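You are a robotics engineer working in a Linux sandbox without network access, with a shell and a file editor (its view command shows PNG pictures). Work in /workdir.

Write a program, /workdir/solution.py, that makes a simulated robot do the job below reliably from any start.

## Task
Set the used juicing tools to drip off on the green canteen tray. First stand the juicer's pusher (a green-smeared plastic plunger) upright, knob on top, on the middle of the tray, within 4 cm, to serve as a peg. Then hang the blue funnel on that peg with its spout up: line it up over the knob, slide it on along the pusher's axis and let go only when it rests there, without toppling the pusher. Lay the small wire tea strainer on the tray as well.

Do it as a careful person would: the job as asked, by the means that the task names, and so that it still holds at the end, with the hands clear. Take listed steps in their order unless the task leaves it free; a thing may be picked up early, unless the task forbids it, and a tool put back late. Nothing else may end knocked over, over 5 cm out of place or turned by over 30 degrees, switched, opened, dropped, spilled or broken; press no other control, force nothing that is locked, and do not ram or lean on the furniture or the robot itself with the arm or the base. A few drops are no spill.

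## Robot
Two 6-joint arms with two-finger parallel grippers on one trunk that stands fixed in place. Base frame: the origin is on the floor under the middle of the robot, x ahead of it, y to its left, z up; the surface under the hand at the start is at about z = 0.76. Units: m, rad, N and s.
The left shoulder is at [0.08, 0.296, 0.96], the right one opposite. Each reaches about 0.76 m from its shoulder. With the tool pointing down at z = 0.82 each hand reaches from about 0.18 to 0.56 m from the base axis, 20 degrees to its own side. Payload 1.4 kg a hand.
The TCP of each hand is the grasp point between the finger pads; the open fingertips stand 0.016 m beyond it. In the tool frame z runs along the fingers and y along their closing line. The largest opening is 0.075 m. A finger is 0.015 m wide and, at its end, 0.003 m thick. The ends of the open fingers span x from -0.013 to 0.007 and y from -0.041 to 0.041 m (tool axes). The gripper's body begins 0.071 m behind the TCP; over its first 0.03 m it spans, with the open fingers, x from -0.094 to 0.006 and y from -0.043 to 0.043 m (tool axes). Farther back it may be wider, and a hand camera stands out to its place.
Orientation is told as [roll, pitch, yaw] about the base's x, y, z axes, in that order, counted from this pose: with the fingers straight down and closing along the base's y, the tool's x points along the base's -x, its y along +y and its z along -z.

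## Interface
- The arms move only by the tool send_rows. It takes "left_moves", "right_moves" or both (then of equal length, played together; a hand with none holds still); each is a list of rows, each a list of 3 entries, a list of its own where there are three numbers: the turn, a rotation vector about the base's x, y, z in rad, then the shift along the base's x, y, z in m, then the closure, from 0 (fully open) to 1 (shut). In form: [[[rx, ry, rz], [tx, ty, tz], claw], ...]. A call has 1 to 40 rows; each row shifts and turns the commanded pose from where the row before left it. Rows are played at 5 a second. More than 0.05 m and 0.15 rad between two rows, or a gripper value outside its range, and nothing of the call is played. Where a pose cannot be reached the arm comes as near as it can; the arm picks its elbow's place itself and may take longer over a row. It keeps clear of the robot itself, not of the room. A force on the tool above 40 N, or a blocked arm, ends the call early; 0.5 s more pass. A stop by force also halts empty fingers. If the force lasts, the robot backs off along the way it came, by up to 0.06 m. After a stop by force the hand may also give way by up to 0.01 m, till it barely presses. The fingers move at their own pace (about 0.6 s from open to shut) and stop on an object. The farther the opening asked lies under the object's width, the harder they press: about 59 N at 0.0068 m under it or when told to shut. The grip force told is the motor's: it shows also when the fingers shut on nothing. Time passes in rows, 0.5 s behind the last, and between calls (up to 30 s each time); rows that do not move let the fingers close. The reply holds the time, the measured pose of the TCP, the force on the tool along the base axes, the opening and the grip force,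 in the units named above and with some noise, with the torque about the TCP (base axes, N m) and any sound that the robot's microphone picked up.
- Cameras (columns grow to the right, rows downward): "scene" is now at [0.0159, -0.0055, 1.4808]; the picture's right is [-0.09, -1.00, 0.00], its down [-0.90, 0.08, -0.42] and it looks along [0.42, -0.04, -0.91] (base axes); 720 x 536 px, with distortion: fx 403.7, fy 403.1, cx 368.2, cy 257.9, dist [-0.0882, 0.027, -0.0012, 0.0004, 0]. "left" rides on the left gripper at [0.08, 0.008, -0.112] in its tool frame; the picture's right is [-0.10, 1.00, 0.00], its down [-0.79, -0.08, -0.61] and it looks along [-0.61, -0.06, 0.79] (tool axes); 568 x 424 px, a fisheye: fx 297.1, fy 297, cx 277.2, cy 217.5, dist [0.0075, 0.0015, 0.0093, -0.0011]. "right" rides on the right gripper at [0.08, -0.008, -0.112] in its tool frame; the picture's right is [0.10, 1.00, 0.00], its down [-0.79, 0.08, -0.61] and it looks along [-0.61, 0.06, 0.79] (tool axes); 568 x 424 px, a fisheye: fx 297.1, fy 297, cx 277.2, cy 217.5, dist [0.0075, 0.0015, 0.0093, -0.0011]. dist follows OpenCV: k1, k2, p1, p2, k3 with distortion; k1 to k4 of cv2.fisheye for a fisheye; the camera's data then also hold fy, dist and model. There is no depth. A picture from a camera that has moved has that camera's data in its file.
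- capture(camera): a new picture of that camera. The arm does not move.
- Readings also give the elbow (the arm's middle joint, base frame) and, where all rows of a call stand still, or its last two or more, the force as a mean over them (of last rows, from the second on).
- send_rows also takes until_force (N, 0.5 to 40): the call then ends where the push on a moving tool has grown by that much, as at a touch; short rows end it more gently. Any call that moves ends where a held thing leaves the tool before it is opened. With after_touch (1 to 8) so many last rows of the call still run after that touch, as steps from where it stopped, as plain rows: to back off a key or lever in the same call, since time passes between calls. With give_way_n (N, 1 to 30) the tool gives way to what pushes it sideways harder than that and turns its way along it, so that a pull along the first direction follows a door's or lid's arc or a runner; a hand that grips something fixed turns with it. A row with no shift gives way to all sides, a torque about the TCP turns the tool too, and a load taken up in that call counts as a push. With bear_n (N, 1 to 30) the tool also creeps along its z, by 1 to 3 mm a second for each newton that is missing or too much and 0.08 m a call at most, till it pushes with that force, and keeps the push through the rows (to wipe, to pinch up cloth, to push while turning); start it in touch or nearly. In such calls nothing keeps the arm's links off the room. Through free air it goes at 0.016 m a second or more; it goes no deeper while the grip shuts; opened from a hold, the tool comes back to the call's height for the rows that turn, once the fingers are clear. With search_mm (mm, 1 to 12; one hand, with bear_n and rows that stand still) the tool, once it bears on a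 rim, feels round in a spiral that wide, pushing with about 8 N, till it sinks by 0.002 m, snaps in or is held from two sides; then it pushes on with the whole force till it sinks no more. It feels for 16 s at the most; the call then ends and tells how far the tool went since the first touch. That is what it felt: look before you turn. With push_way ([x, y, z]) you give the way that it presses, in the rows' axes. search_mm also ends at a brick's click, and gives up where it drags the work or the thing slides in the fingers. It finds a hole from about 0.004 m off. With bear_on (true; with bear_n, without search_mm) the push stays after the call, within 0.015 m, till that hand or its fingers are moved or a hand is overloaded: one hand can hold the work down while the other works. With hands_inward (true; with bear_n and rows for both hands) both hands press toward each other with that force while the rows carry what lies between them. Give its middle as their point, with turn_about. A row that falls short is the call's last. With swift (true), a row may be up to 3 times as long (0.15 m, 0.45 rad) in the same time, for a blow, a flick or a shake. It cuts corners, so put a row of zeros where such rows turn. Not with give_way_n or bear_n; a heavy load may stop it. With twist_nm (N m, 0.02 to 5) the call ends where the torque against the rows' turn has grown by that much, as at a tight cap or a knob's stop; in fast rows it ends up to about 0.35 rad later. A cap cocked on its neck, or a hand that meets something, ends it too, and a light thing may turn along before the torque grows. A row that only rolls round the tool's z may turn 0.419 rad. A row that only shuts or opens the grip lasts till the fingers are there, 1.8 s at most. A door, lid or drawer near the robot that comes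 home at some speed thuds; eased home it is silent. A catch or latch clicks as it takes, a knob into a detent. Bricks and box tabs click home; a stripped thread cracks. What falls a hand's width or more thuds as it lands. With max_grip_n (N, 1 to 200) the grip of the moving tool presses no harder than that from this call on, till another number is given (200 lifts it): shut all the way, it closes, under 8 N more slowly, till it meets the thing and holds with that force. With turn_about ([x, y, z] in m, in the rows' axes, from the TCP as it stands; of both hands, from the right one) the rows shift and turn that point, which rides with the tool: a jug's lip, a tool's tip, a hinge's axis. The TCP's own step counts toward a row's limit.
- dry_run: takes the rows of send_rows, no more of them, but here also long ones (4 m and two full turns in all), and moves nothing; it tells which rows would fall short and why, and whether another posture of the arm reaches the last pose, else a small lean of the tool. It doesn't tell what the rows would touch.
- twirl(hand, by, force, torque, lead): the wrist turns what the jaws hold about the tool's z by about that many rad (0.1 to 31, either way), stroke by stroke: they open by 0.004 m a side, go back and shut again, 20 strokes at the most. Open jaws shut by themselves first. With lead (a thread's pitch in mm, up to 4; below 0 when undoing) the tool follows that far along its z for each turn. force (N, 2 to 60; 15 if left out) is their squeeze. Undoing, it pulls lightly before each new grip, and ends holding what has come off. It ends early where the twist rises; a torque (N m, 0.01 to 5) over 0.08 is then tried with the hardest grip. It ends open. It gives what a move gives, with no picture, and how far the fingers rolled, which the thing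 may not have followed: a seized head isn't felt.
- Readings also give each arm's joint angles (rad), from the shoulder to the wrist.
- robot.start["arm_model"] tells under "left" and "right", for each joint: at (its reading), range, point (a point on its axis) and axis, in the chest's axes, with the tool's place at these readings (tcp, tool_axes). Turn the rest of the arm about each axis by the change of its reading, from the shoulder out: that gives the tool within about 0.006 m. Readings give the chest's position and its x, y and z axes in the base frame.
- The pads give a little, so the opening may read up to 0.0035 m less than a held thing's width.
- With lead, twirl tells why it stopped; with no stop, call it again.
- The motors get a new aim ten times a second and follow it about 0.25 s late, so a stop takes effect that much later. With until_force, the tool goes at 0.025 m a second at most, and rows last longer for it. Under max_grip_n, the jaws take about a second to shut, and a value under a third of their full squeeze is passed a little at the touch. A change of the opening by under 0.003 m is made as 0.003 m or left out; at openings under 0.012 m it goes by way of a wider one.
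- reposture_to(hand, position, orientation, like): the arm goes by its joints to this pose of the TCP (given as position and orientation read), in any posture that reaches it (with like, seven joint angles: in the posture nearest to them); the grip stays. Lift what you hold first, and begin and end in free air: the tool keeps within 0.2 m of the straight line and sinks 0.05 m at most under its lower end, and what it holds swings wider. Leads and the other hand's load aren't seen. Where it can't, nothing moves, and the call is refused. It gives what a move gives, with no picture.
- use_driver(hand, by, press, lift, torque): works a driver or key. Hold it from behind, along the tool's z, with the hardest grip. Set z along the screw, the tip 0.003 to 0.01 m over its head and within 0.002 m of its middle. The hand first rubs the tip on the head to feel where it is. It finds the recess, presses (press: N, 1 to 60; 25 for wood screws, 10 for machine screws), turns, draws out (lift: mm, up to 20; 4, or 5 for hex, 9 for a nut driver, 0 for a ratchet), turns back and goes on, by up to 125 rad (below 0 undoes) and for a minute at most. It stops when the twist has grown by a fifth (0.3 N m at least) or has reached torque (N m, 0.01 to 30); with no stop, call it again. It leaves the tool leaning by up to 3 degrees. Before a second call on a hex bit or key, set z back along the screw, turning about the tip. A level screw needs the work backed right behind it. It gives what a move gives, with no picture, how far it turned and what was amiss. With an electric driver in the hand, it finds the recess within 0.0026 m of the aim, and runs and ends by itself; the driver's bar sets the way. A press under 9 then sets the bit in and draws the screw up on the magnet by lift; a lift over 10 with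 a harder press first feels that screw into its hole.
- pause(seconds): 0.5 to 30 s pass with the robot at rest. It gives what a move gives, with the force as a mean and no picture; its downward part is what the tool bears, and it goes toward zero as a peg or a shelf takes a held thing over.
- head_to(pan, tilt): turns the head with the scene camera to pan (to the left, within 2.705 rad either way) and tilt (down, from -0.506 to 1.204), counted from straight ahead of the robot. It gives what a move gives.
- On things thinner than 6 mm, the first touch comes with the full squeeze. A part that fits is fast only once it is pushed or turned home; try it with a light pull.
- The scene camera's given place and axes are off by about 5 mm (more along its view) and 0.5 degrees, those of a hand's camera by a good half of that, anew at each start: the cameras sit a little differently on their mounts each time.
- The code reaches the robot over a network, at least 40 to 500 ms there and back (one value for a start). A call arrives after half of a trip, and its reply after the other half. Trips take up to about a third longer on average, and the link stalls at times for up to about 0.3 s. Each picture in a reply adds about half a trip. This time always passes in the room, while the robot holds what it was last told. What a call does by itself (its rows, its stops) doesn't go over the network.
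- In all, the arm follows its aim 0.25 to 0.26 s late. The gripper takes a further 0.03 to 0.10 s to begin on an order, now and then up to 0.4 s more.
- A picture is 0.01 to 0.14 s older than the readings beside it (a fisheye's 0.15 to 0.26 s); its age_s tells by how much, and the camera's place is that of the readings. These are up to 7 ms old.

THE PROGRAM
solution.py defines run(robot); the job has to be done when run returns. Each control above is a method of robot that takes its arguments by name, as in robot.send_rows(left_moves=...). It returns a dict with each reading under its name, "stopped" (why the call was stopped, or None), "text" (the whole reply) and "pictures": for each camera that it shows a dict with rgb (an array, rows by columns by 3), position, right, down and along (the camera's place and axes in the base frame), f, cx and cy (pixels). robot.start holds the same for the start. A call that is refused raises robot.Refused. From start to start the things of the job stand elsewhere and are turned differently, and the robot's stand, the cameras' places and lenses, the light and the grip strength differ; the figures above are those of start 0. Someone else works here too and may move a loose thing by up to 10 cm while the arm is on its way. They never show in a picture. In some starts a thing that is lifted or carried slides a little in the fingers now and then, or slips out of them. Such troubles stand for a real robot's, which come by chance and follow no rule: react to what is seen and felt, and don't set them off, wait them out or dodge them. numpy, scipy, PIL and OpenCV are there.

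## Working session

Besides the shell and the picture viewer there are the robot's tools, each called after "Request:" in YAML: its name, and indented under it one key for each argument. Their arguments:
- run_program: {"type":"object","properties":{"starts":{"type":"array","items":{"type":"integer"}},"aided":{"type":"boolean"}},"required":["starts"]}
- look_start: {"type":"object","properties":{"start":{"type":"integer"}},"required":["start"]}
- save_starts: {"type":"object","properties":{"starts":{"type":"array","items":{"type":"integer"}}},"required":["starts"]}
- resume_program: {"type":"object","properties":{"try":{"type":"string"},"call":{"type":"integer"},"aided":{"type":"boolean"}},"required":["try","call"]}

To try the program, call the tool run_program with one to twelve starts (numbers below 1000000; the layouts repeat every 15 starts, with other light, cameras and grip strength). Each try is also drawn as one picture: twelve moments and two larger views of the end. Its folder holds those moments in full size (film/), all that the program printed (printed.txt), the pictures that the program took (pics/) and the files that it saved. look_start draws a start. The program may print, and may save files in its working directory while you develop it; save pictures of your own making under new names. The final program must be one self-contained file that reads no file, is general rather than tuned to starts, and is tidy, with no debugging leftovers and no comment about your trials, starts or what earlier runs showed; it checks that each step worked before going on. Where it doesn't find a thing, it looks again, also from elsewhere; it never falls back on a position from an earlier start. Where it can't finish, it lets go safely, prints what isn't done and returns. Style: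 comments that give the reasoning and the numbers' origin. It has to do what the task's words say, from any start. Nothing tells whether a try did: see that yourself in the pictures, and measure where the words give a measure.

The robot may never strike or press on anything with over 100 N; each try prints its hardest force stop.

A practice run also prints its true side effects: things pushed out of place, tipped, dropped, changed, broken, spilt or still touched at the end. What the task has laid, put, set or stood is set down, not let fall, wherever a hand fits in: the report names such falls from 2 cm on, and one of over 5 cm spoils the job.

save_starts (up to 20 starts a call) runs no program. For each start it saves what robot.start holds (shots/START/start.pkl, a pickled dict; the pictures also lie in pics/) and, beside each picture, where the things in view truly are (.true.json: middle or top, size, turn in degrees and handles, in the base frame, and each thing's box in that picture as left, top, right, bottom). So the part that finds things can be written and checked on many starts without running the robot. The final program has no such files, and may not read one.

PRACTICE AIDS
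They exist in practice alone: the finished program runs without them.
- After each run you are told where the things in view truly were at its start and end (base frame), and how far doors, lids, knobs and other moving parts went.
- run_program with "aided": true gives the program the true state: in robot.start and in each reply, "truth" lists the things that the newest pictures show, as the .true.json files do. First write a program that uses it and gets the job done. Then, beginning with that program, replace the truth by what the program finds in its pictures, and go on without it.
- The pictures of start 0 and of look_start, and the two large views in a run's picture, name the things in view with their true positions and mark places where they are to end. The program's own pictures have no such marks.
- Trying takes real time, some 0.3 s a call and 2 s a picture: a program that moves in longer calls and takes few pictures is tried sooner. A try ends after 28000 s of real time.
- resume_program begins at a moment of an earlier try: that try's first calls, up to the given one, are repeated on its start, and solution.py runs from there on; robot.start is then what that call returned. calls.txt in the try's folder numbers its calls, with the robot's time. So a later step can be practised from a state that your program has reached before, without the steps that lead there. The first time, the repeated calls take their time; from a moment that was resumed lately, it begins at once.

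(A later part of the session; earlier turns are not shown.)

```bash
cd /workdir && ls && wc -l src/*.py && cat src/g_job.py
```

```text
dev
pics
runs
shots
solution.py
src
start0
  102 src/a_geometry.py
  246 src/b_things.py
  277 src/c_seeing.py
  123 src/d_planning.py
  146 src/e_hand.py
  166 src/f_scene.py
  267 src/g_job.py
 1327 total
# ---------------------------------------------------------------------------------------------
# The job

def lookout(x, y, z, heading, lean):
    return frame([x, y, z], tool_axes(heading * DEG, lean * DEG))


# Where to look from: the head's pan and tilt, the left hand, the right hand.  The hands are well
# above the juicer and to the sides of the head's view.  What glare, a finger or the picture's
# edge hides from one set shows from the next.
LOOKOUTS = [((0.1, 1.0), lookout(0.25, 0.35, 1.07, -25, 20), lookout(0.24, -0.24, 1.07, 25, 28)),
            ((-0.1, 1.1), lookout(0.22, 0.33, 1.02, -5, 5), lookout(0.25, -0.25, 1.06, 0, 15)),
            ((0.4, 1.1), lookout(0.24, 0.22, 1.06, 10, 15), lookout(0.27, -0.12, 1.07, 40, 17))]
TRIES = 5       # for each step


def approach(thing, grip, share):
    """The tool's pose on the way in to a grip, with a share of the way still to go.  At first all
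    of the hand is above the thing, so it does no harm if that has been moved."""
    pose = thing.pose @ grip
    rise = thing.cloud()[:, 2].max() + 0.055 - pose[2, 3]
    return shifted(pose, share * (rise * UP - 0.055 * pose[:3, 2] * [1, 1, 0]))


class Job:
    def __init__(self, robot):
        self.robot = robot
        self.hands = [Hand(robot, side) for side in ("left", "right")]
        self.scene = Scene(robot, self.hands)
        self.things = self.scene.things
        self.fallen = set()     # kinds that have slipped out and have not been set down since
        self.steps = {self.stand_pusher: "stand the pusher on the middle of the tray",
                      self.hang_funnel: "hang the funnel on the pusher",
                      self.lay_strainer: "lay the strainer on the tray"}

    # -- Moving and looking

    def rise(self):
        """The hands start in free air and hide the counter: straight up first, then aside."""
        for hand, goal in zip(self.hands, LOOKOUTS[0][1:]):
            ups = [lookout(*hand.pose[:2, 3], 1.05, 0, lean) for lean in range(10, 70, 5)]
            leeway = hand.balls(ups, FULL_OPENING)[1]
            hand.go([ups[np.argmax(np.minimum(leeway, 0.01))], goal])
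            hand.calibrate()

    def travel(self, hand, goal):
        """Take the hand to the goal, 0.03 m clear of everything or as clear as at either end."""
        load, room = hand.load, self.scene.room(hand, hand.load)
        points = placed(inv(hand.grip), load.skin[::3]) if load else np.zeros((0, 3))

        def gaps(poses):
            balls, leeway = hand.balls(poses, hand.opening, np.c_[points, np.zeros(len(points))])
            over_counter = balls[..., 2] - balls[..., 3] - COUNTER_Z
            return np.c_[np.minimum(room.gaps(balls), over_counter), leeway + 0.025]

        def passable(a, b):
            return (gaps(line_between(a, b, 0.012)) >= needed).all()

        needed = np.minimum(gaps([hand.pose, goal]).min(0) - 0.003, 0.03)
        route = find_route(hand.pose, goal, passable, carrying=bool(load))
        if route is None:
            raise Setback(f"the {hand.side} hand has no free way")
        dbg('route', [p[:3, 3].round(3).tolist() for p in route], needed.min().round(3))
        hand.go(route)

    def look_around(self, first):
        """Survey the counter from one set of lookouts after another till everything is found."""
        missing = [Funnel, Pusher, Strainer]
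        for (pan, tilt), *goals in LOOKOUTS[first:] + LOOKOUTS[:first]:
            self.robot.head_to(pan=pan, tilt=tilt)
            for hand, goal in zip(self.hands, goals):
                # Until the tray is found, the obstacles are unknown and only the head moves.
                if self.things and norm(hand.pose[:3, 3] - goal[:3, 3]) > 0.03:
                    with suppress(Setback):     # then it looks from where it has got to
                        self.travel(hand, goal)
                        hand.set_opening(FULL_OPENING)
            missing = self.scene.survey(missing)
            if not missing:
                return
        print("Not found:", ", ".join(kind.name for kind in missing))

    # -- Planning

    def best_place(self, hand, thing, grip, base, places, rise):
        """Of the places (poses on the base), the one that leaves the hand most room: that room,
        and the place.  Among equals it is the one that takes the least turning."""
        room = self.scene.room(hand, thing, base if isinstance(base, Pusher) else None)
        poses = base.pose @ np.array(places) @ grip
        clear = np.min([hand.clearance(frame(up * UP) @ poses, thing.opening, room)
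                        for up in (0, rise)], axis=0)
        turning = Rotation.from_matrix(poses[:, :3, :3] @ (thing.pose @ grip)[:3, :3].T)
        best = np.argmax(np.minimum(clear, 0.03) + 0.05 * np.minimum(clear, 0.06)
                         - 0.001 * turning.magnitude())
        return clear[best], places[best]

    def choose(self, thing, base, places, rise):
        """The hand and the grip that leave most room, in taking the thing and in putting it down.

        Room beyond 0.03 m counts little.  Then a steep grip is preferred, one with the thing's
        middle on the camera's side, and the left hand, which leaves the head's view free.
        """
        plans, grips = [], thing.grips()
        for hand in self.hands:
            room = self.scene.room(hand, thing)
            taking = np.min([hand.clearance([approach(thing, grip, share) for grip in grips],
                                            thing.opening, room) for share in (0, 1)], axis=0)
            for grip, take in zip(grips, taking):
                put = self.best_place(hand, thing, grip, base, places, rise)[0] if take > 0 else 0
                if put > 0:
                    worth = (min(take, put, 0.03) + 0.05 * (min(take, 0.06) + min(put, 0.06))
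                             - 0.008 * grip[2, 2] + 0.004 * (hand.side == "left")
                             + 0.008 * (placed(inv(grip), thing.middle)[0] > 0))
                    plans.append((worth, hand, grip, take, put))
        if not plans:
            raise Setback(f"neither hand can move the {thing.name}")
        _, hand, grip, take, put = max(plans, key=lambda plan: plan[0])
        dbg('plan', hand.side, round(take, 3), round(put, 3), 'lean', round(np.arccos(-grip[2, 2]) / DEG), 'head', round(np.arctan2(*-(thing.pose @ grip)[:2, 1] * [1, -1]) / DEG))
        return hand, grip

    # -- Handling

    def pick(self, hand, thing, grip):
        """Close in on the thing, with a new look before each part of the way, and grip it."""
        self.travel(hand, approach(thing, grip, 1))
        hand.set_opening(thing.opening)
        for share in (0.6, 0.25, 0, 0):
            if not self.scene.watch(hand, thing):
                del self.things[type(thing)]
                raise Setback(f"the {thing.name} is not where it was")
            hand.settle(approach(thing, grip, share), 0.005 if share else 0.0015)
        hand.set_opening(0)
        dbg('width', hand.opening)
        if abs(hand.opening - thing.grip_width) > 0.006:
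            raise Setback(f"the fingers have missed the {thing.name}")
        hand.load, hand.grip = thing, inv(thing.pose) @ hand.pose

    def descend(self, hand, base, place, heights):
        """Bring the load straight down on its place, lining it up anew at each of the heights,
        till touch and sight agree that it rests there."""
        load = hand.load
        for height in heights:
            self.scene.follow(hand, base)
            hand.settle(shifted(base.pose @ place, height * UP) @ hand.grip,
                        0.003 if height > heights[-1] else 0.0015)
        touched = hand.lower(load.position[2] - (base.pose @ place)[2, 3], 0.006)
        self.scene.follow(hand, base)
        goal = base.pose @ place
        miss = step_between(goal, load.pose)
        dbg('rests', touched, (miss * [1e3, 1e3, 1e3, 57, 57, 57]).round(1))
        # The pusher rights itself from twice this tilt, and the cone centres the funnel.
        if not touched or norm(miss[:3]) > 0.015 or norm(miss[3:5]) > 8 * DEG:
            raise Setback(f"the {load.name} does not come to rest in its place")
        load.pose = shifted(goal, miss[:3] * [1, 1, 0])

    def put(self, hand, base, places, heights):
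        """Carry the load over the best of the places and let it down there."""
        load = hand.load
        clear, place = self.best_place(hand, load, hand.grip, base, places, heights[0])
        dbg('place', round(clear, 3), step_between(np.eye(4), place).round(3))
        if clear < -0.01:
            raise Setback(f"the {load.name} has turned too far in the fingers")
        above = shifted(base.pose @ place, heights[0] * UP)
        self.travel(hand, above @ hand.grip)
        for last_try in (False, False, True):
            try:
                return self.descend(hand, base, place, heights)
            except Setback as setback:     # straight up again: any other way would drag the peg along
                dbg('again', setback)
                hand.settle(shifted(hand.pose, (above[2, 3] - load.position[2]) * UP), 0.005)
                if last_try or not hand.holds:
                    raise

    def put_back(self, hand, origin):
        """Set the load down where it was taken, or failing that on whatever is below it."""
        with suppress(Setback):
            self.travel(hand, shifted(origin, hand.load.lift * UP) @ hand.grip)
        with suppress(Setback):
            drop = hand.load.cloud()[:, 2].min() - COUNTER_Z
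            hand.lower(drop, doubt=drop)

    def move(self, thing, base, places, heights):
        """Move the thing to one of the places on the base.  The hand ends empty, come what may."""
        hand, grip = self.choose(thing, base, places, heights[0])
        try:
            self.pick(hand, thing, grip)
            origin = thing.pose
            hand.settle(shifted(hand.pose, thing.lift * UP), 0.005)
            self.scene.find_in_hand(hand, self.scene.view(hand))
            self.put(hand, base, places, heights)
            self.fallen.discard(type(thing))
        except Setback:
            if hand.load:
                hand.set_opening(0)         # for a fresh reading of what is between the fingers
                if hand.holds:
                    self.put_back(hand, origin)
                else:
                    del self.things[type(thing)]
                    self.fallen.add(type(thing))
            raise
        finally:
            hand.load = None
            hand.set_opening(thing.opening)
            hand.withdraw()

    # -- The steps

    def stand_pusher(self):
        self.move(self.things[Pusher], self.things[Tray], spun(frame(Tray.floor * UP), 10),
                  (0.035, 0.018))

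    def hang_funnel(self):
        # At the first height the rim is 0.03 m above the knob; at the next the knob is in the cone.
        self.move(self.things[Funnel], self.things[Pusher], spun(frame(Funnel.seat * UP), 10),
                  (0.09, 0.045, 0.018))

    def lay_strainer(self):
        """Anywhere on the tray's flat floor, clear of the funnel and its tab (radius 0.076 m)."""
        strainer, tray = self.things[Strainer], self.things[Tray]
        spots = grid(np.arange(-6, 7) * 0.015, np.arange(-10, 11) * 0.015, [Tray.floor])
        places = np.array([shifted(pose, spot) for pose in spun(np.eye(4), 15) for spot in spots])
        points = np.array([placed(place, strainer.skin)[:, :2] for place in places])
        fits = ((np.abs(points) < Tray.half_floor - 0.008).all((1, 2))
                & (norm(points, axis=2).min(1) > 0.095))
        self.move(strainer, tray, places[fits], (0.065, 0.035, 0.018))

    def open_steps(self):
        """The steps not seen to be done, in order, each with whether it can be done now."""
        tray, pusher, funnel, strainer = map(self.things.get, (Tray, Pusher, Funnel, Strainer))
        hangs = bool(pusher and funnel and funnel.hangs)
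        # 0.04 m are allowed; 0.01 m of that is kept for what hanging the funnel may add.
        stands = (pusher and pusher.round
                  and norm((pusher.position - tray.position)[:2]) < (0.04 if hangs else 0.03))
        lies = strainer and tray.margin(strainer.cloud()) > -0.015
        steps = [(self.stand_pusher, Pusher, stands, pusher and not hangs),
                 (self.hang_funnel, Funnel, hangs, funnel and stands),
                 (self.lay_strainer, Strainer, lies, strainer)]
        # What has only fallen into its place is taken up again and set down properly.
        return {step: bool(possible) for step, kind, there, possible in steps
                if not there or kind in self.fallen}

    def do(self):
        tries, first = dict.fromkeys(self.steps, 0), 0
        self.rise()
        while True:
            self.look_around(first)
            step = next((step for step, possible in self.open_steps().items()
                         if possible and tries[step] < TRIES), None)
            if step is None:
                return
            tries[step] += 1
            try:
                step()
                first = 0
            except Setback as setback:
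                print(f"Could not {self.steps[step]} yet: {setback}")
                # The same lookouts might repeat a wrong finding, so repeated setbacks change them.
                first = (tries[step] - 1) % len(LOOKOUTS)


def run(robot):
    job = Job(robot)
    try:
        job.do()
    except (Setback, robot.Refused) as trouble:
        print("Giving up:", trouble)
    left = [job.steps[step] for step in job.open_steps()]
    print("Not done: " + "; ".join(left) if left else "Done: all three tools are on the tray.")
```

```bash
cd /workdir && cat src/a_geometry.py src/b_things.py
```

```text
"""Set the juicing tools to drip off: pusher on the tray, funnel on the pusher, strainer beside.

The program goes round one loop: look at the counter, then do the first step that is still open.
So every step is checked by the next look, and a thing that was moved or has fallen is simply
found again.

The arms' readings are millimetres and degrees off, and there is no depth picture.  So shapes of
the things are fitted to the edges in the pictures, which places hand, load and goal against one
another.  Only the last millimetres down are done by touch.
"""
from contextlib import suppress
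from functools import cached_property

import cv2
import numpy as np
from numpy.linalg import inv, norm
from scipy.linalg import block_diag
from scipy.spatial import cKDTree
from scipy.spatial.transform import Rotation

COUNTER_Z = 0.76        # the height of the counter, as given
FULL_OPENING = 0.075    # of the gripper, as given
UP = np.array([0.0, 0.0, 1.0])
DEG = np.pi / 180


class Setback(Exception):
    """A step did not work out: the program looks at the counter anew and goes on from there."""


# ---------------------------------------------------------------------------------------------
# Poses are 4 x 4 matrices in the base frame; a step is a shift and a rotation vector (6 numbers)

def turn(vector):
    return cv2.Rodrigues(np.asarray(vector, float))[0]


def frame(position=(0, 0, 0), axes=np.eye(3)):
    pose = np.eye(4)
    pose[:3, :3], pose[:3, 3] = axes, position
    return pose


def placed(pose, points):
    return np.asarray(points) @ pose[:3, :3].T + pose[:3, 3]


def stepped(pose, step):
    return frame(pose[:3, 3] + step[:3], turn(step[3:]) @ pose[:3, :3])


def shifted(pose, shift):
    return frame(pose[:3, 3] + shift, pose[:3, :3])


def step_between(a, b):
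    turned = Rotation.from_matrix(b[:3, :3] @ a[:3, :3].T).as_rotvec()
    return np.r_[b[:3, 3] - a[:3, 3], turned]


def line_between(a, b, pace):
    """Poses from just after a up to b, at most pace (m) and 4 * pace (rad) apart."""
    step = step_between(a, b)
    count = int(max(norm(step[:3]), norm(step[3:]) / 4) / pace) + 1
    return [stepped(a, step * (i + 1) / count) for i in range(count)]


def spun(pose, spacing):
    """The pose turned all round the vertical through the origin, spacing degrees apart."""
    return [frame(axes=turn(angle * DEG * UP)) @ pose for angle in range(0, 360, spacing)]


def tilt_of(pose):
    return np.arccos(np.clip(pose[2, 2], -1, 1))


def tool_axes(heading, lean):
    """Fingers down, then swung out by lean towards heading; they close along a level line."""
    return turn(heading * UP) @ turn([0, -lean, 0]) @ np.diag([-1.0, 1.0, -1.0])


def sampled(corners, spacing):
    """Points along a polyline, with its direction at each."""
    corners = np.asarray(corners, float)
    lengths = norm(np.diff(corners, axis=0), axis=1)
    marks = np.r_[0, np.cumsum(lengths)]
    count = max(1, round(marks[-1] / spacing))
    along = (np.arange(count) + 0.5) * marks[-1] / count
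    leg = np.searchsorted(marks, along) - 1
    ways = (corners[leg + 1] - corners[leg]) / lengths[leg, None]
    return corners[leg] + ways * (along - marks[leg])[:, None], ways


def ring(radius, z, count=48):
    angles = np.linspace(0, 2 * np.pi, count + 1)
    return np.c_[radius * np.cos(angles), radius * np.sin(angles), np.full(count + 1, z)]


def grid(*axes):
    return np.stack(np.meshgrid(*axes, indexing="ij"), -1).reshape(-1, len(axes))


# ---------------------------------------------------------------------------------------------
# The things.  Their measures come from outlines fitted to close views of them.

class Thing:
    """A rigid shape with a pose.  At rest its z is upright and its origin on the counter."""
    tint = None         # direction in Lab colour in which it differs from all around it, if any
    wires = ()          # half the widths of its wires; none where the contour is a plain edge
    # Limits for View.match.  Chance edges reach the first, but only the thing itself the second.
    least_match, sure_match = 0.0, 0.0
    lift = 0.042        # takes it over the tray's rim (0.022 m) with the arm's error to spare
    round = False       # whether it looks the same when it is turned round the vertical

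    def __init__(self, pose):
        self.pose = pose

    @property
    def position(self):
        return self.pose[:3, 3]

    def cloud(self):
        """Points all over its surface (base frame)."""
        return placed(self.pose, self.skin)

    def lookalikes(self):
        """Its pose, and those that a fit might take for it."""
        return [self.pose]


class Turned(Thing):
    """A solid of revolution, given by its profile: (radius, height) from the foot up."""
    least_match, sure_match = 0.3, 0.49

    @property
    def round(self):
        return tilt_of(self.pose) < 30 * DEG

    @cached_property
    def skin(self):
        return np.concatenate([ring(r, z, 4 + int(600 * r))
                               for r, z in [*sampled(self.profile, 0.01)[0], *self.profile]])

    @classmethod
    def rests(cls):
        """The ways it can rest on a level top, with its middle over the origin: standing, or
        lying on the two widest parts of its profile."""
        (r1, z1), (r2, z2) = cls.profile[cls.lies_on]
        axes = turn([0, np.pi / 2 - np.arctan2(r2 - r1, z2 - z1), 0])
        origin = -np.r_[(axes @ cls.middle)[:2], (axes @ [r1, 0, z1])[2]]
        return [[np.eye(4)], spun(frame(origin, axes), 15)]

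    def grips(self):
        """Slanting, so that the hand's camera sees the foot; level only suits a lying thing."""
        leans = range(35, 76 if self.round else 101, 5)
        return [grip for lean in leans
                for grip in spun(frame(self.grip_height * UP, tool_axes(0, lean * DEG)), 10)]

    def evidence(self, views):
        """Above 1 if it is there.  One of the three cameras may see nothing of it."""
        return np.mean(sorted(view.match(self) for view in views)[1:]) / self.sure_match

    def radius_at(self, height):
        r, z = self.profile.T
        return np.interp(height, z + 1e-9 * np.arange(len(z)), r, left=0, right=0)

    def contour(self, eye, spacing):
        """Visible points where the surface turns away from the eye, and tangents (own frame).

        The tangents run counter-clockwise round the shape as the eye sees it.
        """
        r, z = self.profile.T
        rise, run = np.diff(z), np.diff(r)
        distance, bearing = np.hypot(*eye[:2]), np.arctan2(eye[1], eye[0])
        # Band i faces the eye where swing[i] * cos(angle from the bearing) + level[i] > 0.
        swing, level = rise * distance, -run * (eye[2] - z[:-1]) - rise * r[:-1]
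        parts = []
        for i in range(len(rise)):
            if abs(level[i]) < abs(swing[i]):
                points, ways = sampled(self.profile[i:i + 2], spacing)
                for side in (1, -1):
                    angle = bearing + side * np.arccos(-level[i] / swing[i])
                    plane = np.array([[np.cos(angle), np.sin(angle), 0], UP])
                    parts.append((points @ plane, side * ways @ plane))
            if i > 0 and run[i - 1] * rise[i] > rise[i - 1] * run[i]:       # a convex edge
                points, ways = sampled(ring(r[i], z[i]), spacing)
                cosine = np.cos(np.arctan2(points[:, 1], points[:, 0]) - bearing)
                below, above = (swing[k] * cosine + level[k] > 0 for k in (i - 1, i))
                ways = ways * np.where(above, 1, -1)[:, None]
                parts.append((points[below != above], ways[below != above]))
        points, ways = map(np.concatenate, zip(*parts))
        hidden = self.hides(points, eye)
        return points[~hidden], ways[~hidden]

    def hides(self, points, eye):
        """For each point, whether the solid lies between it and the eye (own frame)."""
        sight = (eye - points) / norm(eye - points, axis=1)[:, None]
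        # Probe the 0.18 m of each line of sight that are nearest to the solid.
        first = np.maximum(((self.middle - points) * sight).sum(1) - 0.09, 0.003)
        depths = first[:, None] + np.arange(0, 0.18, 0.003)
        ahead = points[:, None] + sight[:, None] * depths[..., None]
        return (norm(ahead[..., :2], axis=2) < self.radius_at(ahead[..., 2]) - 3e-4).any(1)


class Pusher(Turned):
    name = "pusher"
    # Tapered body, flange, the knob's stem and its cap.
    profile = np.array([(0, 0), (22, 0), (23, 1.5), (25.5, 108.5), (35, 108.5), (35, 116.5),
                        (13.7, 121.5), (13.7, 136.6), (16.2, 142), (16.2, 144.5), (13.6, 146),
                        (0, 146)]) / 1000
    lies_on = [2, 4]    # corners of the profile: foot and flange
    middle = np.array([0, 0, 0.085])
    size = 0.028        # half the width of its patch of colour
    # It is taken by the knob.  The fingers come in with 14 mm to spare on either side.
    grip_height, grip_width, opening = 0.14, 0.031, 0.06

    @staticmethod
    def likeness(view):
        return view.colour(55, 105, 0.12)       # yellowish green


class Funnel(Turned):
    name = "funnel"
    # Rim, cone and spout.
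    profile = np.array([(0, 0), (57.5, 0), (57.5, 5), (8.4, 71.4), (5.8, 125), (0, 125)]) / 1000
    lies_on = [2, 4]    # the rim and the spout's end
    middle = np.array([0, 0, 0.025])
    size = 0.055
    tint = np.float32([0, 0.3, -0.95])
    grip_height, grip_width, opening = 0.093, 0.016, 0.045      # low on the spout
    seat = 0.0875       # how far above the pusher's foot the rim is when the cone meets the knob

    @cached_property
    def skin(self):
        tab = ring(0.076, 0.002)[:-1]       # a small tab on the rim, which may point anywhere
        return np.r_[super().skin, tab[placed(self.pose, tab)[:, 2] > COUNTER_Z]]

    @classmethod
    def rests(cls):
        return super().rests() + [[frame((Tray.floor + cls.seat) * UP)]]

    @property
    def hangs(self):
        """Nothing but the peg can hold it up in the air."""
        return self.round and self.position[2] > COUNTER_Z + 0.8 * self.seat

    @staticmethod
    def likeness(view):
        return view.colour(200, 245, 0.3)       # blue


class Strainer(Thing):
    """The origin is under the bowl and the handle slopes down along x to the counter."""
    name = "strainer"
    middle = np.array([0, 0, 0.03])
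    size = 0.034
    wires = (0.0012, 0.0022)                # handle and rim
    least_match, sure_match = 0.14, 0.35    # steel wire shows faintly on a steel counter
    grip_width, opening = 0.016, 0.045      # across the handle's two wires
    lift = 0.07                             # if it swings in the fingers, the bowl drops 0.04 m
    plane = frame([0, 0, 0.0346], turn([0, 13.5 * DEG, 0]))     # of the rim and the handle
    bend = ring(1, 0, 12)[:7, [1, 0, 2]]                        # half a circle, bulging along x
    handle = np.r_[[(35, 9.8, 0), (55, 6.1, 0)], 7.9 * bend + (131.3, 0, 0),
                   [(55, -6.1, 0), (35, -9.8, 0)]] / 1000
    hook = (-7.1 * bend - (38.6, 0, 2.2)) / 1000

    @cached_property
    def skin(self):
        bowl = [ring(0.034 * np.cos(a), -0.034 * np.sin(a), 12) for a in (0.4, 0.8, 1.2, 1.5)]
        return np.r_[self.contour(None, 0.01)[0], placed(self.plane, np.concatenate(bowl))]

    @classmethod
    def rests(cls):
        return [spun(np.eye(4), 8)]

    def grips(self):
        """From above, on the handle near the bowl: there it is 19 mm clear of the counter."""
        point = placed(self.plane, [0.068, 0, 0]) + 0.004 * UP
        return [grip for lean in range(-10, 31, 10)
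                for grip in (frame(point, tool_axes(heading, lean * DEG)) for heading in (0, np.pi))]

    def lookalikes(self):
        """Turned by 8 degrees, one wire of the handle lies where the other did."""
        return [self.pose @ frame(axes=turn(angle * DEG * UP)) for angle in (0, 8, -8)]

    def evidence(self, views):
        """Above 1 if it is there.  From afar the wire is faint, so the mesh counts too."""
        mesh = placed(self.pose @ self.plane, np.r_[ring(0.01, -0.01, 8), ring(0.022, -0.008, 16)])
        beside = placed(self.pose @ self.plane, ring(0.05, -0.012, 24))
        return sum(view.match(self) + view.likeness_at(Strainer, mesh).mean()
                   - view.likeness_at(Strainer, beside).mean() for view in views) / 1.15

    def contour(self, eye, spacing):
        lines = [sampled(line, spacing) for line in (ring(0.0338, 0), self.handle, self.hook)]
        points, ways = map(np.concatenate, zip(*lines))
        return placed(self.plane, points), ways @ self.plane[:3, :3].T

    @staticmethod
    def likeness(view):
        """The mesh glitters: its brightness changes from pixel to pixel in every direction."""
        weakest = np.sqrt(np.maximum(cv2.cornerMinEigenVal(view.lab[..., 0].copy(), 5, 3), 0))
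        return weakest / (weakest + 0.5) * (view.hsv[..., 1] < 0.3)


class Tray(Thing):
    """The origin is under its middle and its long sides run along y."""
    name = "tray"
    least_match, sure_match = 0.1, 0.3      # the arms hide much of its rim
    tint = np.float32([0, -0.8, 0.6])
    floor = 0.004                           # its thickness
    half = np.array([0.16, 0.215])          # half the outer measures
    half_floor = np.array([0.13, 0.185])    # ... and those of the flat floor

    def __init__(self, pose):
        super().__init__(pose)
        arc = ring(0.052, 0.0193, 40)
        corners = [arc[10 * i:10 * i + 11] + np.r_[(self.half - 0.052) * signs, 0]
                   for i, signs in enumerate([(1, 1), (-1, 1), (-1, -1), (1, -1)])]
        self.rim = np.concatenate(corners + [corners[0][:1]])
        self.skin = sampled(self.rim + 0.003 * UP, 0.01)[0]

    def contour(self, eye, spacing):
        return sampled(self.rim, 2 * spacing)

    def margin(self, points):
        """How far the points lie inside the flat floor (the least; below 0 if outside)."""
        return (self.half_floor - np.abs(placed(inv(self.pose), points)[..., :2])).min((-1, -2))

    @staticmethod
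    def likeness(view):
        return view.colour(103, 160, 0.2)       # a bluer green than the pusher's


class Fingers(Thing):
    """The edges of the fingers that the hand's own camera sees, in the tool frame."""
    back = np.array([(8.4, 1.7, 10.7), (8.3, 6.5, -15.3), (8.8, 21.2, -52)]) / 1000
    pad = np.array([(-2.8, -0.3, 13.6), (-16.4, -0.2, -1), (-42.5, 1.1, -33)]) / 1000

    def __init__(self, pose, opening):
        super().__init__(pose)
        self.edges = [[(edge + [0, opening / 2, 0]) * [1, side, 1]
                       for edge in (self.back, self.pad)] for side in (1, -1)]

    def contour(self, eye, spacing):
        lines = [sampled(edge, spacing) for finger in self.edges for edge in finger]
        return tuple(map(np.concatenate, zip(*lines)))
```

```bash
cd /workdir && cat src/d_planning.py src/e_hand.py
```

```text
# ---------------------------------------------------------------------------------------------
# Planning: which poses the arm reaches, and how near it comes to other things

def hand_balls(opening):
    """The gripper as balls (x, y, z, radius) in the tool frame, after its given measures."""
    balls = [(0.088, 0, -0.12, 0.026), (0.05, 0, -0.125, 0.016), (0.02, 0, -0.13, 0.016),  # camera
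             (-0.044, 0, -0.125, 0.042), (-0.044, 0, -0.167, 0.042)]                    # motors
    for side in (1, -1):
        balls += [(x, side * 0.025, -0.092, 0.026) for x in (-0.07, -0.044, -0.018)]
        finger = [(-0.002, 0.002, 0.012, 0.004), (-0.008, 0.002, 0.003, 0.006),
                  (0.004, 0.002, 0.009, 0.005), (0.002, 0.003, -0.005, 0.007),
                  (-0.016, 0.003, -0.009, 0.007), (-0.001, 0.005, -0.022, 0.01),
                  (-0.025, 0.003, -0.024, 0.01), (-0.008, 0.009, -0.048, 0.017),
                  (-0.04, 0.006, -0.05, 0.017)]
        balls += [(x, side * (y + opening / 2), z, r) for x, y, z, r in finger]
    return np.array(balls)


class Arm:
    """Joint 1 turns an upright plane and joints 2 to 4 swing in it.  The axes of joints 5 and 6
    meet in the wrist, which lies in that plane too, so a pose gives the posture directly."""
    # With less reach to spare the elbow is nearly straight (under 0.43 rad).  Then the joints'
    # friction reads as a large force, and the arm no longer follows its aim.
    least_spare = 0.012

    def __init__(self, start, side):
        model, chest = start["arm_model"][side], np.array(start["chest position"])
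        real = [0, 1, 3, 4, 5, 6]       # the third of the seven joints is a dummy
        points, axis = np.array(model["point"])[real] + chest, np.array(model["axis"][6])
        tool = frame(model["tcp"] + chest, np.transpose(model["tool_axes"]))
        wrist = points[5] + axis * ((points[4] - points[5]) @ axis)
        self.base = np.r_[points[0, :2], points[1, 2]]
        self.lengths = norm(np.diff([self.base, *points[1:4], wrist], axis=0), axis=1)
        self.wrist = placed(inv(tool), wrist)
        ranges, at = np.array(model["range"])[real[1:]], np.array(model["at"])[real[1:]]
        self.half_ranges = np.diff(ranges)[:, 0] / 2
        self.centres = self.posture(tool[None])[1][0] + ranges.mean(1) - at
        self.centres[3:] = 0            # the wrist's joints turn equally far either way

    def posture(self, poses):
        """Shoulder, elbow, joint 4 and wrist; the angles of joints 2 to 6; the reach to spare."""
        offset, upper, fore, neck = self.lengths
        x, _, z, wrist = np.moveaxis(poses[:, :3] @ frame(self.wrist), -1, 0)
        out = (wrist - self.base) * [1, 1, 0]
        out /= norm(out, axis=1)[:, None]

        def way(dip):
            return out * np.cos(dip)[:, None] - UP * np.sin(dip)[:, None]

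        def dip_of(vector):
            return np.arctan2(-vector[:, 2], (vector * out).sum(1))

        shoulder, knuckle = self.base + offset * out, wrist - neck * way(dip_of(z))
        span = norm(knuckle - shoulder, axis=1)
        bend = np.arccos(np.clip((span ** 2 - upper ** 2 - fore ** 2) / (2 * upper * fore), -1, 1))
        dip = dip_of(knuckle - shoulder) - np.arctan2(fore * np.sin(bend),
                                                      upper + fore * np.cos(bend))
        swing = np.arcsin(np.clip(np.cross(out, z)[:, 2], -1, 1))
        roll = np.arccos(np.clip((x * way(dip_of(z) + np.pi / 2)).sum(1), -1, 1))
        return (np.stack([shoulder, shoulder + upper * way(dip), knuckle, wrist], 1),
                np.c_[dip, bend, dip_of(z) - dip - bend, swing, roll], upper + fore - span)

    def within_reach(self, poses):
        """The poses, drawn in towards the shoulder where they would stretch the elbow."""
        joints, _, spare = self.posture(poses)
        inward = joints[:, 0] - joints[:, 2]
        shifts = inward * (np.maximum(self.least_spare - spare, 0) / norm(inward, axis=1))[:, None]
        return [shifted(pose, shift) for pose, shift in zip(poses, shifts)]

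    def links(self, poses):
        """The links as balls, and the leeway to the arm's limits, scaled to compare with gaps:
        0.05 m of reach or 0.3 rad of a joint is as good as a gap of 0.03 m."""
        joints, angles, spare = self.posture(poses)
        free = (self.half_ranges - np.abs(angles - self.centres)).min(1)
        shares = np.array([0.25, 0.5, 0.75, 1])[:, None, None]
        centres = joints[:, None, :-1] + shares * np.diff(joints, axis=1)[:, None]
        centres = centres.reshape(len(poses), -1, 3)
        radii = np.full((*centres.shape[:2], 1), 0.045)     # the links are under 0.09 m thick
        return np.dstack([centres, radii]), np.minimum(0.6 * (spare - self.least_spare), 0.1 * free)


class Room:
    """What has to be kept clear of: upright boxes (two corners each) and the things' surfaces."""

    def __init__(self, boxes, things):
        self.boxes = np.array(boxes)
        self.tree = cKDTree(np.concatenate([thing.cloud() for thing in things]))

    def gaps_to_boxes(self, points):
        points = points[..., None, :]
        outside = np.maximum(self.boxes[:, 0] - points, points - self.boxes[:, 1])
        return norm(np.maximum(outside, 0), axis=-1).min(-1)

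    def gaps(self, balls):
        """For each ball the gap to the nearest obstacle but the counter."""
        to_things = self.tree.query(balls[..., :3], distance_upper_bound=0.12)[0]
        return np.minimum(self.gaps_to_boxes(balls[..., :3]), to_things) - balls[..., 3]


def find_route(start, goal, passable, carrying):
    """The cheapest way start - via - via - goal whose legs are all passable, or None.

    Rising costs much while a thing is carried: the lower it is, the less it can fall.
    """
    def cost(a, b):
        step = step_between(a, b)
        return norm(step[:3]) + 0.1 * norm(step[3:]) + 20 * carrying * norm(step[:2]) * max(
            a[2, 3] + b[2, 3] - 2 * min(start[2, 3], goal[2, 3]), 0) / 2

    def vias(end):
        level = np.cross(end[:3, 2] - 0.1 * end[:3, 0], UP)
        poses = [stepped(end, np.r_[shift, lean * level / norm(level)]) for lean in (0, 20 * DEG)
                 for shift in grid([0, -0.05, -0.11], [0, 0.05, -0.05], [0, 0.03, 0.07, 0.12, 0.17])]
        return [pose for pose in poses if passable(end, pose)]

    if passable(start, goal) and not carrying:
        return [goal]
    firsts, lasts = vias(start), vias(goal)
    routes = sorted(([a, b] for a in firsts for b in lasts),
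                    key=lambda r: cost(start, r[0]) + cost(*r) + cost(r[1], goal))
    return next((route + [goal] for route in routes if passable(*route)), None)


# ---------------------------------------------------------------------------------------------
# The hands

class Hand:
    """One arm with its gripper and camera.

    The true pose is some millimetres and degrees off the reading.  That error is measured with
    the hand's camera and holds for poses nearby.  The reading in turn trails the aim, so the aim
    is corrected till the reading is right.
    """

    def __init__(self, robot, side):
        self.robot, self.side, self.arm = robot, side, Arm(robot.start, side)
        self.note(robot.start)
        self.aim, self.claw = self.reading, 0.0
        self.error = np.eye(4)
        camera = View(robot.start["pictures"][side]).stated
        self.mount = self.stated_mount = inv(self.reading) @ camera
        self.load = None    # what it holds
        self.grip = None    # the tool's pose in the frame of what it holds

    @property
    def pose(self):
        return self.reading @ self.error

    @property
    def holds(self):
        return self.load is not None and self.opening > self.load.grip_width / 2

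    def note(self, reply):
        axes = Rotation.from_euler("xyz", reply[self.side + "_orientation"]).as_matrix()
        self.reading = frame(reply[self.side + "_position"], axes @ tool_axes(0, 0))
        self.opening = reply[self.side + "_grip_width"]

    def send(self, aims):
        """One row to each aim, then two at rest, so that a picture taken next is not stale."""
        aims = self.arm.within_reach(np.array([*aims, aims[-1], aims[-1]]))
        while aims:
            batch, aims = aims[:40], aims[40:]
            steps = map(step_between, [self.aim, *batch], batch)
            rows = [[step[3:].tolist(), step[:3].tolist(), self.claw] for step in steps]
            try:
                reply = self.robot.send_rows(**{self.side + "_moves": rows})
            except self.robot.Refused as refusal:
                raise Setback(f"a move of the {self.side} arm was refused: {refusal}") from None
            self.note(reply)
            self.aim = self.reading if reply["stopped"] else batch[-1]
            if self.load:
                self.load.pose = self.pose @ inv(self.grip)
            if reply["stopped"]:
                raise Setback(f"the {self.side} arm was stopped: {reply['stopped']}")

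    def go(self, route):
        """Through the poses of the route at 0.125 m/s, aiming high by what a load makes it sag."""
        aims, sag = [self.aim], 0.006 * UP * bool(self.load)
        for pose in route:
            aims += line_between(aims[-1], shifted(pose @ inv(self.error), sag), 0.025)
        self.send(aims[1:])

    def nudge(self, shift, rotation=(0, 0, 0)):
        """Move the aim at 0.05 m/s; the lead that it has on the tool stays."""
        self.send(line_between(self.aim, stepped(self.aim, np.r_[shift, rotation]), 0.01))

    def settle(self, pose, within):
        """Close in on the pose.  Friction holds the joints back, so it takes a few steps."""
        for _ in range(6):
            miss = step_between(self.pose, pose)
            if max(norm(miss[:3]), 0.1 * norm(miss[3:])) < within:
                return
            self.nudge(miss[:3], miss[3:])
            lead = step_between(self.reading, self.aim)[:3]
            if norm(lead) > 0.04:       # friction and weight account for 0.03 m at full reach
                self.nudge(-lead)
                raise Setback(f"something holds the {self.side} hand back")

    def lower(self, drop, doubt):
        """Lower the load till it rests, which should be after drop, give or take doubt (m).

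        The force reading is too rough for things this light.  But once the load rests, the tool
        stays behind its aim by 2 mm more with every step of 2 mm.  The joints also stick and
        slip by some 3 mm, so a touch that comes too early has to show twice as clearly.
        """
        expected, lags = self.pose[2, 3] - drop, []
        self.nudge(-max(drop - doubt, 0) * UP)
        for _ in range(15 + round(doubt / 0.001)):
            lags.append(self.reading[2, 3] - self.aim[2, 3])
            steps = 3 if self.pose[2, 3] < expected + 0.007 else 6
            if len(lags) > steps and lags[-1] > max(lags[:-steps]) + 0.0015 * steps:
                dbg('lowered', round(1000 * (self.pose[2, 3] - expected), 1), 'after', len(lags))
                self.nudge(0.001 * steps * UP)      # take the push off; the load stays down
                return True
            self.nudge(-0.002 * UP)
        return False

    def set_opening(self, opening):
        self.claw = float(np.clip(1 - opening / FULL_OPENING, 0, 1))
        self.send([self.aim])

    def withdraw(self):
        """Up and back along the fingers, which takes them off a knob, a spout or a handle."""
        self.nudge(0.05 * UP - 0.04 * self.pose[:3, 2] * [1, 1, 0])

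    def balls(self, poses, opening, carried=np.zeros((0, 4))):
        """Arm, gripper and the balls carried (tool frame) at the poses, and the arm's leeway."""
        poses = np.asarray(poses)
        links, leeway = self.arm.links(poses @ inv(self.error))
        own = np.r_[hand_balls(opening), carried]
        centres = own[:, :3] @ np.swapaxes(poses[:, :3, :3], 1, 2) + poses[:, None, :3, 3]
        own = np.dstack([centres, np.broadcast_to(own[:, 3], centres.shape[:2])])
        return np.concatenate([links, own], 1), leeway

    def body(self):
        return self.balls([self.pose], self.opening)[0][0]

    def clearance(self, poses, opening, room):
        """For each pose the least of the gaps and of the arm's leeway.  The counter's height is
        known well, so 5 mm over it are as good as 30 mm from anything else."""
        balls, leeway = self.balls(poses, opening)
        over_counter = (balls[..., 2] - balls[..., 3]).min(1) - COUNTER_Z
        return np.min([room.gaps(balls).min(1), leeway, 6 * over_counter], axis=0)

    def view(self):
        view = View(self.robot.capture(camera=self.side)["pictures"][self.side])
        self.reading = view.stated @ inv(self.stated_mount)
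        view.pose = self.pose @ self.mount
        return view

    def mask_gripper(self, view):
        view.mask_fingers(Fingers(self.pose, self.opening))
        body = placed(self.pose, grid([-0.09, 0.008], [-0.055, 0, 0.055], [-0.06, -0.1]))
        cv2.fillConvexPoly(view.usable, cv2.convexHull(view.project(body).astype(np.int32)), 0)

    def calibrate(self):
        """The camera sits some 2 mm off its stated place; the fingers in its picture tell how."""
        view = self.view()
        fingers = Fingers(self.pose, self.opening)
        align([(view, fingers)], {view: slack(0.002, 0.002, 0.3, 0.3)}, (8, 8, 5, 3, 2))
        self.mount = inv(self.pose) @ view.pose

    def adopt(self, view):
        """Take over what a fit has found out about the camera's pose and that of the load."""
        self.error = inv(self.reading) @ view.pose @ inv(self.mount)
        if self.load:
            self.grip = inv(self.load.pose) @ self.pose
```

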